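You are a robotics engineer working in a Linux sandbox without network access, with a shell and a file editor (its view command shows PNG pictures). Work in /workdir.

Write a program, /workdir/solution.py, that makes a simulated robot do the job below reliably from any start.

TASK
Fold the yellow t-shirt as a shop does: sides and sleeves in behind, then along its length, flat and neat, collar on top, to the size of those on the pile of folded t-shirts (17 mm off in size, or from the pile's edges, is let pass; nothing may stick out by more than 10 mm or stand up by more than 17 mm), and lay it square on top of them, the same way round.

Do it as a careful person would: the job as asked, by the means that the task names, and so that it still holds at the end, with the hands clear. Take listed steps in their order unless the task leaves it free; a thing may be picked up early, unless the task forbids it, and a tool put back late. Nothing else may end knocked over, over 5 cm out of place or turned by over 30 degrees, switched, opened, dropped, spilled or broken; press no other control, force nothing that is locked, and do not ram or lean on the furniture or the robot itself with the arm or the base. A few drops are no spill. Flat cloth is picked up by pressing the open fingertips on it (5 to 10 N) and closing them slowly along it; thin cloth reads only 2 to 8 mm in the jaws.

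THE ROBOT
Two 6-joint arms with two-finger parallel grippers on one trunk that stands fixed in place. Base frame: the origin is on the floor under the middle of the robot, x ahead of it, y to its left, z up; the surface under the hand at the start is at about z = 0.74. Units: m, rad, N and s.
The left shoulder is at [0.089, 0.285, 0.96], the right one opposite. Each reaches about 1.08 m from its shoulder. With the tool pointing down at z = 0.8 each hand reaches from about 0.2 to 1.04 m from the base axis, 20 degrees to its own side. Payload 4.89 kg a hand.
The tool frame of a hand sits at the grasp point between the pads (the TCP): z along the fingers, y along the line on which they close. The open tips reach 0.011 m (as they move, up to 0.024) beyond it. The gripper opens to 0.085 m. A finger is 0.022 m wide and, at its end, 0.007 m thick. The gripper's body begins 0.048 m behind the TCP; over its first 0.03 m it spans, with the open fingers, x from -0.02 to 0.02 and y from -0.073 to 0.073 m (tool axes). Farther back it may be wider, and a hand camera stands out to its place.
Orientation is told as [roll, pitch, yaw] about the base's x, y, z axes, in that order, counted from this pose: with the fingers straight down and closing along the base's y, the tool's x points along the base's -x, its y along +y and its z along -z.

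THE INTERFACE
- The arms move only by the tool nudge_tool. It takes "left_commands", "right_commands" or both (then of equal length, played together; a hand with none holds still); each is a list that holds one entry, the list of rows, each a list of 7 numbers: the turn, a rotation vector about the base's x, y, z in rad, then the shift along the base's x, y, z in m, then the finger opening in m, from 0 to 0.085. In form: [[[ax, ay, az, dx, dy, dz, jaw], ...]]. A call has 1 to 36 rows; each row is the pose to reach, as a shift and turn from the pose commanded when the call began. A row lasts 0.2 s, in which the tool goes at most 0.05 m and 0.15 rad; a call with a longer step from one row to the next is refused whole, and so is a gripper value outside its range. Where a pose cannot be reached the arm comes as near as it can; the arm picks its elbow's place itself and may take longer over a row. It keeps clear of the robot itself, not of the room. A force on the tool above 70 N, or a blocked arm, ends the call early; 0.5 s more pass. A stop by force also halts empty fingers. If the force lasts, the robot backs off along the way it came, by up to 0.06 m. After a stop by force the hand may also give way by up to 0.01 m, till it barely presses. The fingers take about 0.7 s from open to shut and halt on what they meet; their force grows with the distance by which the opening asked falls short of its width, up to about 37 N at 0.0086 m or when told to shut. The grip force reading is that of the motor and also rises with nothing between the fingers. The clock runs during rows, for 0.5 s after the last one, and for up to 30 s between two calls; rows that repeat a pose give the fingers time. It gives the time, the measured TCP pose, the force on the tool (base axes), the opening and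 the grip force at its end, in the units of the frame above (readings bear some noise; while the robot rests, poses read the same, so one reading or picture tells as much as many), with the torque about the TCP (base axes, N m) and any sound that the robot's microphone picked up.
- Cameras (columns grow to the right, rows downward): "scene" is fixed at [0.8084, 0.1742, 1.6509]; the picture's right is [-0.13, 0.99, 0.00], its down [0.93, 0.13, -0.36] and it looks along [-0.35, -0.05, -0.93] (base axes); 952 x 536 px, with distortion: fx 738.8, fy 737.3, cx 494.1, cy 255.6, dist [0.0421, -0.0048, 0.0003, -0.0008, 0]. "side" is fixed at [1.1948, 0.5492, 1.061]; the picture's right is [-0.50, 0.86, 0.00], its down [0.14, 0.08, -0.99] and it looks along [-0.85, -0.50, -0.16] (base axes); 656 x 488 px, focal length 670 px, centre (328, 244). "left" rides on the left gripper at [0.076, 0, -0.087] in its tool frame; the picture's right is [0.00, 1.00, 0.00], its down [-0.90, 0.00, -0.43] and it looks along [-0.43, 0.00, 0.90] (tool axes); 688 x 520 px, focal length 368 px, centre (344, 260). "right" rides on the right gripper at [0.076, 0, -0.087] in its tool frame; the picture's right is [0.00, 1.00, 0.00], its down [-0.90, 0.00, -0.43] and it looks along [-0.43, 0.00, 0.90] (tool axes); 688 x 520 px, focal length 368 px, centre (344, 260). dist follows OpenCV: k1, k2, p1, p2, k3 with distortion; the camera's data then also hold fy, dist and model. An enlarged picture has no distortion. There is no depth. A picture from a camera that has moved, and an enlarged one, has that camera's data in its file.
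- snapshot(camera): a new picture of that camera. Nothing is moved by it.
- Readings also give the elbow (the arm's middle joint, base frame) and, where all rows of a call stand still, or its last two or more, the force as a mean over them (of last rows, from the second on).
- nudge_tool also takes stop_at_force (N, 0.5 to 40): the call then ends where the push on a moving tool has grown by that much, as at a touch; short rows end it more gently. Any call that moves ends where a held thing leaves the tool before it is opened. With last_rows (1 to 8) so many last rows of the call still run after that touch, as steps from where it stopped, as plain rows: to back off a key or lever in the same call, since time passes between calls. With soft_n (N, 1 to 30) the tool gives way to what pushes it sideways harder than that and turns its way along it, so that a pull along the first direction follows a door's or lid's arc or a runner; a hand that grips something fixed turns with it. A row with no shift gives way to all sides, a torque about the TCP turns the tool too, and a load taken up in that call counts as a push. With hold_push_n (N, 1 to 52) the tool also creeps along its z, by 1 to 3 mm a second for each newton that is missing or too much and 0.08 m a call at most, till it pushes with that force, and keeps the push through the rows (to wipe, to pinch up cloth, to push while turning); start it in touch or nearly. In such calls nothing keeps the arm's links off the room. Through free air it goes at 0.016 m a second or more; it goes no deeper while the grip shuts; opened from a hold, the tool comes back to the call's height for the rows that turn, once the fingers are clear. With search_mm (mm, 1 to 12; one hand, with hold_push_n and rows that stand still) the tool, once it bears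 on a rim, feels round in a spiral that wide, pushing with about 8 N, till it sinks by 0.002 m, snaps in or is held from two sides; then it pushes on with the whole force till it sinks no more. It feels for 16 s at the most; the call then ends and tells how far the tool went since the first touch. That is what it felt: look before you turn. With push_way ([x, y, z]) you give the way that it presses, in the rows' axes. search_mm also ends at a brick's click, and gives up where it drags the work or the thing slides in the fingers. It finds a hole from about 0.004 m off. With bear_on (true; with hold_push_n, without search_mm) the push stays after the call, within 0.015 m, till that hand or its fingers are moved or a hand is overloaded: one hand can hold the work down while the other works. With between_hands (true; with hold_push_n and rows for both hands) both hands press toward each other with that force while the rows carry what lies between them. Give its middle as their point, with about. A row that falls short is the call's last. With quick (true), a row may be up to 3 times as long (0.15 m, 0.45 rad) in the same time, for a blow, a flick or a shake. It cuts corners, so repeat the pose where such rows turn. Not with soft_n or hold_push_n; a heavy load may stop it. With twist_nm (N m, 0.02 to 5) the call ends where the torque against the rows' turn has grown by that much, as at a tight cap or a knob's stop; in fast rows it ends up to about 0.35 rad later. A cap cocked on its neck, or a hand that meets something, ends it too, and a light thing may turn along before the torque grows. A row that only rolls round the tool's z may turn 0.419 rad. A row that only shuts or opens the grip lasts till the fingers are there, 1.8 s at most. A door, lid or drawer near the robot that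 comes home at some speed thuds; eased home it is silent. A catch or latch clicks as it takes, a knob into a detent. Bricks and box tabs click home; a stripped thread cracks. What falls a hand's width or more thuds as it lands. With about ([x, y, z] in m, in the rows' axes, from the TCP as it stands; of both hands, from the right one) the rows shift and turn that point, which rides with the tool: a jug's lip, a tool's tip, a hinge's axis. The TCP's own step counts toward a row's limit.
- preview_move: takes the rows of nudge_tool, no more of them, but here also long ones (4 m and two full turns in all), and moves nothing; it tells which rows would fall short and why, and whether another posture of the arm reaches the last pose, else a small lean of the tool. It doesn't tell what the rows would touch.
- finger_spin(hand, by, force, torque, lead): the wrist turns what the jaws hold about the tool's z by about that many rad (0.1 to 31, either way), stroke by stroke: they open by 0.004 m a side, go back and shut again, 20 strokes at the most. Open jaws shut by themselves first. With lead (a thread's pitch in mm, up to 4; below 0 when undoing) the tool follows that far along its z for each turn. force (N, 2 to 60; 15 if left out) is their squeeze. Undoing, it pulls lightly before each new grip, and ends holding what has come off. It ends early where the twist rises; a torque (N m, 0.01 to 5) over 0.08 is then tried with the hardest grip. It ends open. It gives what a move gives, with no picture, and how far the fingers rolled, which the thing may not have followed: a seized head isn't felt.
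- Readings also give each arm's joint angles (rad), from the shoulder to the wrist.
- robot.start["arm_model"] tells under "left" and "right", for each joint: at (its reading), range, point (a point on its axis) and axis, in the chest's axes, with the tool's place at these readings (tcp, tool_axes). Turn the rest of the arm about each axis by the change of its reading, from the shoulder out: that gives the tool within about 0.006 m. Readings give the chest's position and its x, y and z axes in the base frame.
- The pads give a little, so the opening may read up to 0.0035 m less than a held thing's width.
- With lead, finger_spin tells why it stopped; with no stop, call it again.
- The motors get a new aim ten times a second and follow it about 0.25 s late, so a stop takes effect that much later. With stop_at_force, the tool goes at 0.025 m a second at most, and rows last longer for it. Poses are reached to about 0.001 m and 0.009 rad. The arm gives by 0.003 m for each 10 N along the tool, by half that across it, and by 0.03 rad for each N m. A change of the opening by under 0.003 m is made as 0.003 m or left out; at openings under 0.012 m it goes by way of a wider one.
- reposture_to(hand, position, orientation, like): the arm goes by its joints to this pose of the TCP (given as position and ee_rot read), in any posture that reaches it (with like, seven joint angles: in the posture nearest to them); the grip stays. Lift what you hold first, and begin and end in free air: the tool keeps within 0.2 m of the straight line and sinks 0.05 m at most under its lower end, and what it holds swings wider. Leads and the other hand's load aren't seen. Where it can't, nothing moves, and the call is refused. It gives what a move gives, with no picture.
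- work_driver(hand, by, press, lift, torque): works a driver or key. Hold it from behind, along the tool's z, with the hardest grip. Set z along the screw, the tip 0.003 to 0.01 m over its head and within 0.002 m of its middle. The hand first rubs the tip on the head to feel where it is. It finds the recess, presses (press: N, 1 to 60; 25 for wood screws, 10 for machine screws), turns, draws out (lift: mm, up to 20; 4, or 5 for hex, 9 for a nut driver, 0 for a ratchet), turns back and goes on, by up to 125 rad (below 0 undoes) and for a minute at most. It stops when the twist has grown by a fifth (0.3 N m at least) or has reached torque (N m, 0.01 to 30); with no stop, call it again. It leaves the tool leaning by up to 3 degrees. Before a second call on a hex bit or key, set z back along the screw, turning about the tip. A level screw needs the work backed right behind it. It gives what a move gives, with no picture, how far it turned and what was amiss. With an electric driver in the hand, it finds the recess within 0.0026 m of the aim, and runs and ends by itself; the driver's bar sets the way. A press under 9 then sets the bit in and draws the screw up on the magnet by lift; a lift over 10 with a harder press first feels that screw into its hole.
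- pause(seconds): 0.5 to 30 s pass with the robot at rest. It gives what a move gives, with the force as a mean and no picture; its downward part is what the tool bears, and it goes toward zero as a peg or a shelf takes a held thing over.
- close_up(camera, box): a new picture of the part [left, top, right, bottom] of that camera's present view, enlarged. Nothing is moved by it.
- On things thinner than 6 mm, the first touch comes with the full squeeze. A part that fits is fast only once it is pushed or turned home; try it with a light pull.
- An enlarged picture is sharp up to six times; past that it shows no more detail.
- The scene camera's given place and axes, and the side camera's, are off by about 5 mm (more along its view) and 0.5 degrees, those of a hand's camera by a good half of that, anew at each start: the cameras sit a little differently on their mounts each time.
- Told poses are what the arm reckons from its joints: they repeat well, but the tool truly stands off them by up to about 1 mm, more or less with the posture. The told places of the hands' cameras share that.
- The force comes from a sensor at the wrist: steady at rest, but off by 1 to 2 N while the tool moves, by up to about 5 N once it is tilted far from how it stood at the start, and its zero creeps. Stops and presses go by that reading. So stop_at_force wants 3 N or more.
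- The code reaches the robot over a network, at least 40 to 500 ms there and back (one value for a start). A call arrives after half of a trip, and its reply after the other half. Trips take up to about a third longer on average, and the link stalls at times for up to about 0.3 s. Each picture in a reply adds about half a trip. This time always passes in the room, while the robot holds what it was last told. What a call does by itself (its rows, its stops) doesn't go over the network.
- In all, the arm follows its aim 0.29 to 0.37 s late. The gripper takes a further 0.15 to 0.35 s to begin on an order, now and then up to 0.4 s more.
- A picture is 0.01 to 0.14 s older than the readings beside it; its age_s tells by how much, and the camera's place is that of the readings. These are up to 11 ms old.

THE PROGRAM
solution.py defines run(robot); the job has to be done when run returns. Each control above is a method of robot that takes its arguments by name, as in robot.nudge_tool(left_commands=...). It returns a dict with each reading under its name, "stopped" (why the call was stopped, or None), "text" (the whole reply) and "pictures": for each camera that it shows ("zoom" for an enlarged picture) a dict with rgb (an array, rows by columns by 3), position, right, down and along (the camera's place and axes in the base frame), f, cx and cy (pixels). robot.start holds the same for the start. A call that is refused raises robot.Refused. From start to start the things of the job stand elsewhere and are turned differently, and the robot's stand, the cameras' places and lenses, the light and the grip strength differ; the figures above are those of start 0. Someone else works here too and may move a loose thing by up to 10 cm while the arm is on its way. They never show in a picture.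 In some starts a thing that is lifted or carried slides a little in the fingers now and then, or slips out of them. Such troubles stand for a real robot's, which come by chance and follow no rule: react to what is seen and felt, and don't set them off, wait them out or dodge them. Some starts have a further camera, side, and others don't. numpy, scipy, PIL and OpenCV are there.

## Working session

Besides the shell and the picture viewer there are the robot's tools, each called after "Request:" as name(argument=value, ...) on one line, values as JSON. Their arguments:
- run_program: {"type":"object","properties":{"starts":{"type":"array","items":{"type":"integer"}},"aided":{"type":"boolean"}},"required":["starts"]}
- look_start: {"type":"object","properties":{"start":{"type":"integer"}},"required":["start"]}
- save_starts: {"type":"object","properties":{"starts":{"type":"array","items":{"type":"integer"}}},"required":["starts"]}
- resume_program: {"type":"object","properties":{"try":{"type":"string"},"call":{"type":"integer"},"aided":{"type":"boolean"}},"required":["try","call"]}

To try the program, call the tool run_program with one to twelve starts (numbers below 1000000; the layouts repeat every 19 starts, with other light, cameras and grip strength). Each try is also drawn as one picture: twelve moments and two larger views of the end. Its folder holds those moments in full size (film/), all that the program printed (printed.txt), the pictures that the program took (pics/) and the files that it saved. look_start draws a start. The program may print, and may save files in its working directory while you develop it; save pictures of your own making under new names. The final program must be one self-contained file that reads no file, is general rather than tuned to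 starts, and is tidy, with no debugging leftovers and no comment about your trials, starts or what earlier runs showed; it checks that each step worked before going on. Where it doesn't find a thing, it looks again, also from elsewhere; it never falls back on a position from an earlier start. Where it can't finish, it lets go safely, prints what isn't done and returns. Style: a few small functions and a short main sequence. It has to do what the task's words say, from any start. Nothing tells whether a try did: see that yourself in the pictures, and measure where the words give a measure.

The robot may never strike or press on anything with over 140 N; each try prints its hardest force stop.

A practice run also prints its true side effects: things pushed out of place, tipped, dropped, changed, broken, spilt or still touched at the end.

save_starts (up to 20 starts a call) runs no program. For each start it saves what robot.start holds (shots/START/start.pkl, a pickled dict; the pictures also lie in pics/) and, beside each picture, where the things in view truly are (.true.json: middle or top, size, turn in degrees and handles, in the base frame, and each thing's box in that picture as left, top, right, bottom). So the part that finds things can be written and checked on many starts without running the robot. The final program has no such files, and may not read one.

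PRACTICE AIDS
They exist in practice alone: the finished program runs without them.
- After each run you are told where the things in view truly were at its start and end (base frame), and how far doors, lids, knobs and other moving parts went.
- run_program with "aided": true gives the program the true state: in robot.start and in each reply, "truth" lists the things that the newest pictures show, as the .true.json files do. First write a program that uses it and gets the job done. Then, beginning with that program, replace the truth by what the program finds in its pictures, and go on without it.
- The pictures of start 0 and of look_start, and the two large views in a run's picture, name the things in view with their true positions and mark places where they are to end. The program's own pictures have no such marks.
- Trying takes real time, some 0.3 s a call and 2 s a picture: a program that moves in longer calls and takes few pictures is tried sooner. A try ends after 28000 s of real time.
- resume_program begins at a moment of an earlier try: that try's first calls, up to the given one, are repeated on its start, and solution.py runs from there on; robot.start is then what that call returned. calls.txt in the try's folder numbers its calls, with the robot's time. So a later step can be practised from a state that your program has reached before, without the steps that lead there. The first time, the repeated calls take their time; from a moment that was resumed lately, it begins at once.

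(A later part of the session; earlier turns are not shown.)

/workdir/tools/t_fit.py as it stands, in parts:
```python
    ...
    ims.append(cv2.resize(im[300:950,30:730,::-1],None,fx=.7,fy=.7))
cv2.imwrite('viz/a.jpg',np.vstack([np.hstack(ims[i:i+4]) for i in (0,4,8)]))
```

```bash
cd /workdir; cat > tools/grid.py <<'E'
import sys,glob,cv2,numpy as np,os
H=int(sys.argv[1]); rows=[]
for d in sorted(glob.glob('runs/'+sys.argv[2]),key=lambda d:(d.split('_')[0],int(d.split('start')[1]))):
    ims=[]
    for f in sorted(f for p in (sys.argv[3] if len(sys.argv)>3 else 'top*.png').split(',') for f in glob.glob(d+'/'+p)):
        im=cv2.imread(f); im=cv2.resize(im,(int(im.shape[1]*H/im.shape[0]),H),interpolation=cv2.INTER_AREA)
        cv2.putText(im,d[5:].replace('_start','s')+' '+os.path.basename(f)[:-4].replace('top',''),(4,14),0,0.45,(0,0,255),1); ims.append(im)
    n=int(sys.argv[4]) if len(sys.argv)>4 else 99
    rows+=[np.hstack(ims[i:i+n]) for i in range(0,len(ims),n)]
W=max(r.shape[1] for r in rows)
cv2.imwrite('viz/a.jpg',np.vstack([np.pad(r,((0,0),(0,W-r.shape[1]),(0,0))) for r in rows]),[1,88])
E
python3 tools/grid.py 330 '011*'; for d in runs/011*; do echo $d; grep -v '^\[' $d/log.txt | grep -v '   K ' | cut -c1-220 | sed 's/np.complex128//g'; tail -3 $d/log.txt | grep '^\[' | cut -c1-60; done
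```

```text
runs/011_start0
begin Sat Dec 26 03:21:23 2026
   SHIRT area 0.034 up False score 97 {'neck': (0.0, 0.71), 'shoulder': (0.0, 0.81), 'sleeve': (0.0, 0.84), 'cuff': (0.0, 0.16), 'armpit': (0.0, 0.23), 'side': (0.0, 0.0), 'hem': (0.0, 0.0)}
DO ends
   PLAN cost 0.02 end (0.42+0.305j) forward 20 grips {'left': ((0.359+0.145j), array([ 0.57,  0.01, -0.05])), 'right': ((0.269+0.341j), array([ 0.34, -0.02,  0.05]))}
   SHIRT area 0.102 up True score 231 {'neck': (0.93, 0.92), 'shoulder': (0.87, 0.95), 'sleeve': (0.25, 0.99), 'cuff': (0.0, 0.88), 'armpit': (0.0, 0.66), 'side': (0.0, 0.21), 'hem': (0.0, 0.2)}
DO shoulders
   PLAN cost 0.37 end (0.435+0.32j) forward -0 grips {'left': ((0.155+0.274j), array([-0.66,  0.15, -0.05])), 'right': ((0.244+0.434j), array([ 0.1 , -0.16,  0.03]))}
   SHIRT area 0.116 up False score 131 {'neck': (0.87, 0.96), 'shoulder': (0.34, 0.25), 'sleeve': (0.0, 0.0), 'cuff': (0.0, 0.0), 'armpit': (0.0, 0.0), 'side': (0.13, 0.79), 'hem': (0.14, 0.16)}
DO hem
   PLAN cost 0.18 end (0.435+0.395j) forward 25 grips {'left': ((0.042+0.221j), array([-0.79,  0.11, -0.04])), 'right': ((0.042+0.446j), array([-0.79, -0.04,  0.12]))}
   SHIRT area 0.111 up True score 177 {'neck': (0.99, 0.81), 'shoulder': (0.08, 0.94), 'sleeve': (0.0, 0.13), 'cuff': (0.0, 0.0), 'armpit': (0.0, 0.0), 'side': (0.93, 0.0), 'hem': (0.88, 0.4)}
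DO hem
   PLAN cost 2.59 end (0.12+0.17j) forward -145 grips {'left': ((0.483+0.317j), array([-1.17,  0.01, -0.15])), 'right': ((0.397+0.509j), array([-0.92,  0.08, -0.19]))}
SETBACK stopped in row 15 (left hand): the held thing left the tool; the commanded pose is now the measured one
   SHIRT area 0.038 up False score 91 {'neck': (0.0, 0.36), 'shoulder': (0.83, 0.83), 'sleeve': (0.0, 0.06), 'cuff': (0.0, 0.0), 'armpit': (0.0, 0.0), 'side': (0.0, 0.0), 'hem': (0.0, 0.0)}
DO ends
   NO PLAN
runs/011_start1
begin Sat Dec 26 03:21:23 2026
   SHIRT area 0.033 up False score 95 {'neck': (0.9, 0.89), 'shoulder': (0.41, 0.28), 'sleeve': (0.0, 0.0), 'cuff': (0.0, 0.0), 'armpit': (0.0, 0.0), 'side': (0.0, 0.0), 'hem': (0.0, 0.0)}
DO ends
   PLAN cost 0.11 end (0.27+0.395j) forward 75 grips {'left': ((0.515+0.223j), array([-0.64, -0.02, -0.05])), 'right': ((0.291+0.28j), array([0.03, 0.03, 0.05]))}
   SHIRT area 0.111 up False score 120 {'neck': (0.0, 0.0), 'shoulder': (0.54, 0.99), 'sleeve': (0.0, 0.67), 'cuff': (0.0, 0.0), 'armpit': (0.0, 0.0), 'side': (0.0, 0.74), 'hem': (0.0, 0.0)}
DO ends
   PLAN cost 0.42 end (0.27+0.395j) forward 75 grips {'left': ((0.4+0.374j), array([-1.22, -0.04, -0.05])), 'right': ((0.021+0.195j), array([-0.95,  0.04,  0.03]))}
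   SHIRT area 0.086 up False score 109 {'neck': (0.83, 0.52), 'shoulder': (0.26, 0.69), 'sleeve': (0.0, 0.54), 'cuff': (0.0, 0.0), 'armpit': (0.0, 0.0), 'side': (0.0, 0.0), 'hem': (0.0, 0.0)}
DO ends
   PLAN cost 0.04 end (0.39+0.35j) forward 30 grips {'left': ((0.385+0.173j), array([ 0.67,  0.03, -0.04])), 'right': ((0.064+0.458j), array([ 0.13, -0.01,  0.05]))}
   SHIRT area 0.085 up False score 173 {'neck': (0.69, 0.12), 'shoulder': (0.79, 0.83), 'sleeve': (0.77, 0.02), 'cuff': (0.85, 0.0), 'armpit': (0.88, 0.0), 'side': (0.41, 0.0), 'hem': (0.0, 0.0)}
DO ends
   PLAN cost 0.00 end (0.39+0.335j) forward 30 grips {'left': ((0.513+0.168j), array([-0.26, -0.01, -0.05])), 'right': ((0.277+0.564j), array([ 0.6 , -0.03,  0.04]))}
   SHIRT area 0.088 up False score 214 {'neck': (0.84, 0.75), 'shoulder': (0.69, 0.95), 'sleeve': (0.8, 0.41), 'cuff': (0.86, 0.0), 'armpit': (0.74, 0.0), 'side': (0.38, 0.0), 'hem': (0.0, 0.0)}
[52] snapshot {'camera': 'right'} survey<see_shirt
runs/011_start3
begin Sat Dec 26 03:21:23 2026
   SHIRT area 0.034 up False score 97 {'neck': (0.92, 0.96), 'shoulder': (0.41, 0.27), 'sleeve': (0.0, 0.0), 'cuff': (0.0, 0.0), 'armpit': (0.0, 0.0), 'side': (0.0, 0.0), 'hem': (0.0, 0.0)}
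DO ends
   PLAN cost 0.01 end (0.39+0.32j) forward 30 grips {'left': ((0.423+0.086j), array([ 0.33,  0.  , -0.05])), 'right': ((0.289+0.255j), array([ 0.15, -0.01,  0.05]))}
   SHIRT area 0.101 up True score 247 {'neck': (0.96, 0.97), 'shoulder': (0.95, 0.95), 'sleeve': (0.43, 0.98), 'cuff': (0.0, 0.9), 'armpit': (0.0, 0.71), 'side': (0.0, 0.13), 'hem': (0.0, 0.46)}
DO shoulders
   PLAN cost 0.32 end (0.45+0.26j) forward 10 grips {'left': ((0.136+0.231j), array([-0.8 ,  0.1 , -0.03])), 'right': ((0.214+0.443j), array([-0.04, -0.09,  0.05]))}
   SHIRT area 0.123 up False score 160 {'neck': (0.9, 0.95), 'shoulder': (0.86, 0.03), 'sleeve': (0.08, 0.03), 'cuff': (0.0, 0.0), 'armpit': (0.0, 0.0), 'side': (0.0, 0.89), 'hem': (0.26, 0.51)}
DO hem
   PLAN cost 0.24 end (0.435+0.395j) forward 26 grips {'left': ((0.109+0.074j), array([-0.99,  0.1 , -0.06])), 'right': ((0.067+0.297j), array([-0.99, -0.02,  0.12]))}
   SHIRT area 0.132 up True score 229 {'neck': (0.76, 0.95), 'shoulder': (0.62, 0.6), 'sleeve': (0.28, 0.84), 'cuff': (0.0, 0.46), 'armpit': (0.03, 0.58), 'side': (0.86, 0.03), 'hem': (0.62, 0.5)}
DO hem
   PLAN cost 4.30 end (0.09+0.185j) forward -160 grips {'left': ((0.493+0.298j), array([-1.2 , -0.01, -0.12])), 'right': ((0.398+0.512j), array([-0.7 ,  0.24, -0.27]))}
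   SHIRT area 0.133 up False score 253 {'neck': (0.98, 0.89), 'shoulder': (0.84, 0.94), 'sleeve': (0.83, 0.07), 'cuff': (0.83, 0.0), 'armpit': (0.66, 0.0), 'side': (0.22, 0.83), 'hem': (0.12, 0.36)}
[52] snapshot {'camera': 'right'} survey<see_shirt
runs/011_start4
begin Sat Dec 26 03:21:20 2026
   SHIRT area 0.033 up False score 91 {'neck': (0.94, 0.93), 'shoulder': (0.42, 0.13), 'sleeve': (0.0, 0.0), 'cuff': (0.0, 0.0), 'armpit': (0.0, 0.0), 'side': (0.0, 0.0), 'hem': (0.0, 0.0)}
DO ends
   PLAN cost 0.09 end (0.27+0.395j) forward 75 grips {'left': ((0.433+0.264j), array([-0.49, -0.03, -0.04])), 'right': ((0.203+0.306j), array([-0.1 ,  0.03,  0.05]))}
   SHIRT area 0.112 up False score 118 {'neck': (0.0, 0.0), 'shoulder': (0.6, 0.96), 'sleeve': (0.0, 0.83), 'cuff': (0.0, 0.2), 'armpit': (0.0, 0.0), 'side': (0.0, 0.37), 'hem': (0.0, 0.0)}
DO ends
   PLAN cost 0.39 end (0.27+0.395j) forward 75 grips {'left': ((0.403+0.366j), array([-1.3 , -0.04, -0.04])), 'right': ((0.015+0.196j), array([-0.79,  0.04,  0.04]))}
   SHIRT area 0.087 up False score 134 {'neck': (0.0, 0.0), 'shoulder': (0.71, 0.0), 'sleeve': (0.96, 0.0), 'cuff': (0.85, 0.0), 'armpit': (0.77, 0.0), 'side': (0.91, 0.0), 'hem': (0.33, 0.0)}
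DO ends
   PLAN cost 0.05 end (0.39+0.32j) forward 29 grips {'left': ((0.429+0.164j), array([ 0.6 ,  0.03, -0.04])), 'right': ((0.077+0.468j), array([ 0.12, -0.01,  0.05]))}
   SHIRT area 0.086 up False score 214 {'neck': (0.87, 0.57), 'shoulder': (0.8, 0.98), 'sleeve': (0.81, 0.61), 'cuff': (0.89, 0.0), 'armpit': (0.74, 0.0), 'side': (0.14, 0.0), 'hem': (0.0, 0.0)}
DO ends
   PLAN cost 0.00 end (0.39+0.335j) forward 29 grips {'left': ((0.515+0.114j), array([-0.29, -0.01, -0.05])), 'right': ((0.293+0.529j), array([ 0.93, -0.04,  0.03]))}
   SHIRT area 0.087 up False score 206 {'neck': (0.88, 0.8), 'shoulder': (0.68, 0.99), 'sleeve': (0.8, 0.41), 'cuff': (0.86, 0.0), 'armpit': (0.5, 0.0), 'side': (0.11, 0.0), 'hem': (0.0, 0.0)}
[52] snapshot {'camera': 'right'} survey<see_shirt
runs/011_start5
begin Sat Dec 26 03:21:22 2026
   SHIRT area 0.034 up False score 103 {'neck': (0.0, 0.85), 'shoulder': (0.0, 0.63), 'sleeve': (0.0, 0.82), 'cuff': (0.0, 0.43), 'armpit': (0.0, 0.57), 'side': (0.0, 0.0), 'hem': (0.0, 0.0)}
DO ends
   PLAN cost 3.86 end (0.165+0.32j) forward 150 grips {'left': ((0.319+0.266j), array([-1.1 ,  0.24, -0.36])), 'right': ((0.537+0.258j), array([-1.68, -0.05, -0.01]))}
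SETBACK a hand fell short of its aim
   SHIRT area 0.089 up False score 130 {'neck': (0.55, 0.81), 'shoulder': (0.77, 0.3), 'sleeve': (0.56, 0.0), 'cuff': (0.17, 0.0), 'armpit': (0.0, 0.0), 'side': (0.0, 0.29), 'hem': (0.0, 0.0)}
DO ends
   PLAN cost 0.34 end (0.12+0.305j) forward 160 grips {'left': ((0.434+0.068j), array([-0.92, -0.02, -0.05])), 'right': ((0.307+0.42j), array([ 0.16, -0.01,  0.05]))}
SETBACK a hand fell short of its aim
[23 t=62.5 w=516] let_go | l [0.3504, -0.2807, 0.8452] F[1.3
[24 t=63.9 w=518] let_go | l [0.3502, -0.2802, 0.8752] F[0.9
runs/011_start6
begin Sat Dec 26 03:21:21 2026
   SHIRT area 0.034 up False score 103 {'neck': (0.0, 0.68), 'shoulder': (0.0, 0.8), 'sleeve': (0.0, 0.9), 'cuff': (0.0, 0.34), 'armpit': (0.0, 0.38), 'side': (0.0, 0.0), 'hem': (0.0, 0.0)}
DO ends
   PLAN cost 0.30 end (0.165+0.29j) forward 170 grips {'left': ((0.446+0.082j), array([-0.38, -0.03, -0.04])), 'right': ((0.297+0.262j), array([-0.26,  0.04,  0.04]))}
SETBACK a hand fell short of its aim
   SHIRT area 0.098 up True score 125 {'neck': (0.0, 0.77), 'shoulder': (0.38, 0.64), 'sleeve': (0.51, 0.0), 'cuff': (0.77, 0.0), 'armpit': (0.0, 0.0), 'side': (0.12, 0.32), 'hem': (0.0, 0.0)}
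DO ends
   PLAN cost 0.11 end (0.15+0.305j) forward 155 grips {'left': ((0.137+0.153j), array([-2.19,  0.04, -0.03])), 'right': ((0.458+0.408j), array([ 0.72, -0.03,  0.04]))}
   SHIRT area 0.096 up True score 148 {'neck': (0.0, 0.18), 'shoulder': (0.0, 0.87), 'sleeve': (0.0, 0.89), 'cuff': (0.0, 0.86), 'armpit': (0.0, 0.78), 'side': (0.13, 0.82), 'hem': (0.02, 0.36)}
DO ends
   PLAN cost 0.00 end (0.165+0.32j) forward 170 grips {'left': ((0.184+0.019j), array([-0.48, -0.02, -0.04])), 'right': ((0.235+0.507j), array([ 0.2 , -0.01,  0.05]))}
SETBACK a hand fell short of its aim
   SHIRT area 0.089 up False score 178 {'neck': (0.61, 0.33), 'shoulder': (0.98, 0.59), 'sleeve': (0.43, 0.86), 'cuff': (0.0, 0.74), 'armpit': (0.0, 0.7), 'side': (0.0, 0.09), 'hem': (0.0, 0.0)}
DO ends
   PLAN cost 0.08 end (0.15+0.305j) forward 155 grips {'left': ((0.125+0.077j), array([ 0.34,  0.02, -0.05])), 'right': ((0.437+0.378j), array([ 1.  , -0.04,  0.03]))}
   SHIRT area 0.108 up False score 125 {'neck': (0.82, 0.51), 'shoulder': (0.09, 0.5), 'sleeve': (0.0, 0.02), 'cuff': (0.0, 0.0), 'armpit': (0.0, 0.0), 'side': (0.73, 0.67), 'hem': (0.02, 0.0)}
DO ends
   PLAN cost 0.26 end (0.15+0.275j) forward 160 grips {'left': ((0.025+0.113j), array([-2.03,  0.04, -0.02])), 'right': ((0.46+0.334j), array([ 1.13, -0.05,  0.02]))}
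SETBACK a hand fell short of its aim
   SHIRT area 0.086 up False score 210 {'neck': (0.82, 0.71), 'shoulder': (0.8, 0.82), 'sleeve': (0.01, 0.82), 'cuff': (0.0, 0.73), 'armpit': (0.0, 0.63), 'side': (0.0, 0.77), 'hem': (0.0, 0.11)}
[64] snapshot {'camera': 'right'} survey<see_shirt
```

View /workdir/viz/a.jpg

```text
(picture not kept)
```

```bash
cd /workdir && ls && ls runs && cat solution.py && wc -l main.py tools/*.py
```

```text
__pycache__
main.py
pics
runs
shots
solution.py
start0
tools
viz
002_start0
003_start0
003_start1
003_start14
003_start18
003_start2
003_start3
003_start4
003_start5
003_start6
003_start7
003_start8
003_start9
004_start0
004_start1
004_start15
004_start2
004_start3
004_start4
005_start0
005_start1
005_start15
005_start2
005_start3
005_start4
006_start3
007_start3
008_start3
009_start3
010_start3
011_start0
011_start1
011_start3
011_start4
011_start5
011_start6
import sys; sys.path.insert(0,'/workdir/tools')
from hooks import *
def run(robot):
    robot=Logged(robot); st=start_no()
    arms=Arms(robot,Table([robot.start['pictures'][c] for c in ('scene','left','right')]))
    last=None
    for k in range(6):
        try:
            shirt=see_shirt(arms)
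            top=min(shirt.shows('neck',1),shirt.shows('neck',-1))>0.6 and min(shirt.shows('shoulder',1),shirt.shows('shoulder',-1))>0.4
            if k==5 or S.__dict__.get('lays',0)>=4: break
            if last=='hem' and top and not shirt.face_up: break
            if last=='shoulders' or (last=='hem' and shirt.face_up) or (last and not top and shirt.shows('hem')>0.35): last,plan='hem',by_hem(arms,None,shirt,True)
            elif top: last,plan='shoulders',by_shoulders(arms,None,shirt,True if st in(0,3,6) else not shirt.face_up,0.12 if st==3 else 0.095)
            else: last,plan='ends',by_ends(arms,None,shirt,1 if st in (0,3) and k==0 else 0)
            say('DO',last); tell(arms,plan)
            if plan is None: break
            lay_out(arms,plan); S.lays=S.__dict__.get('lays',0)+1
        except Setback as e:
            say('SETBACK',e); last=None
            if any(arms.pose[h][6]==0 for h in HANDS): let_go(arms,{h:0j for h in HANDS})
  598 main.py
  159 tools/base.py
   69 tools/dev.py
   40 tools/fit.py
   29 tools/geo.py
   11 tools/grid.py
   49 tools/hooks.py
   10 tools/mk.py
   36 tools/mock.py
   33 tools/mock2.py
   20 tools/osheet.py
   21 tools/sheet.py
   17 tools/t_fit.py
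   32 tools/table.py
    9 tools/tops.py
 1133 total
```

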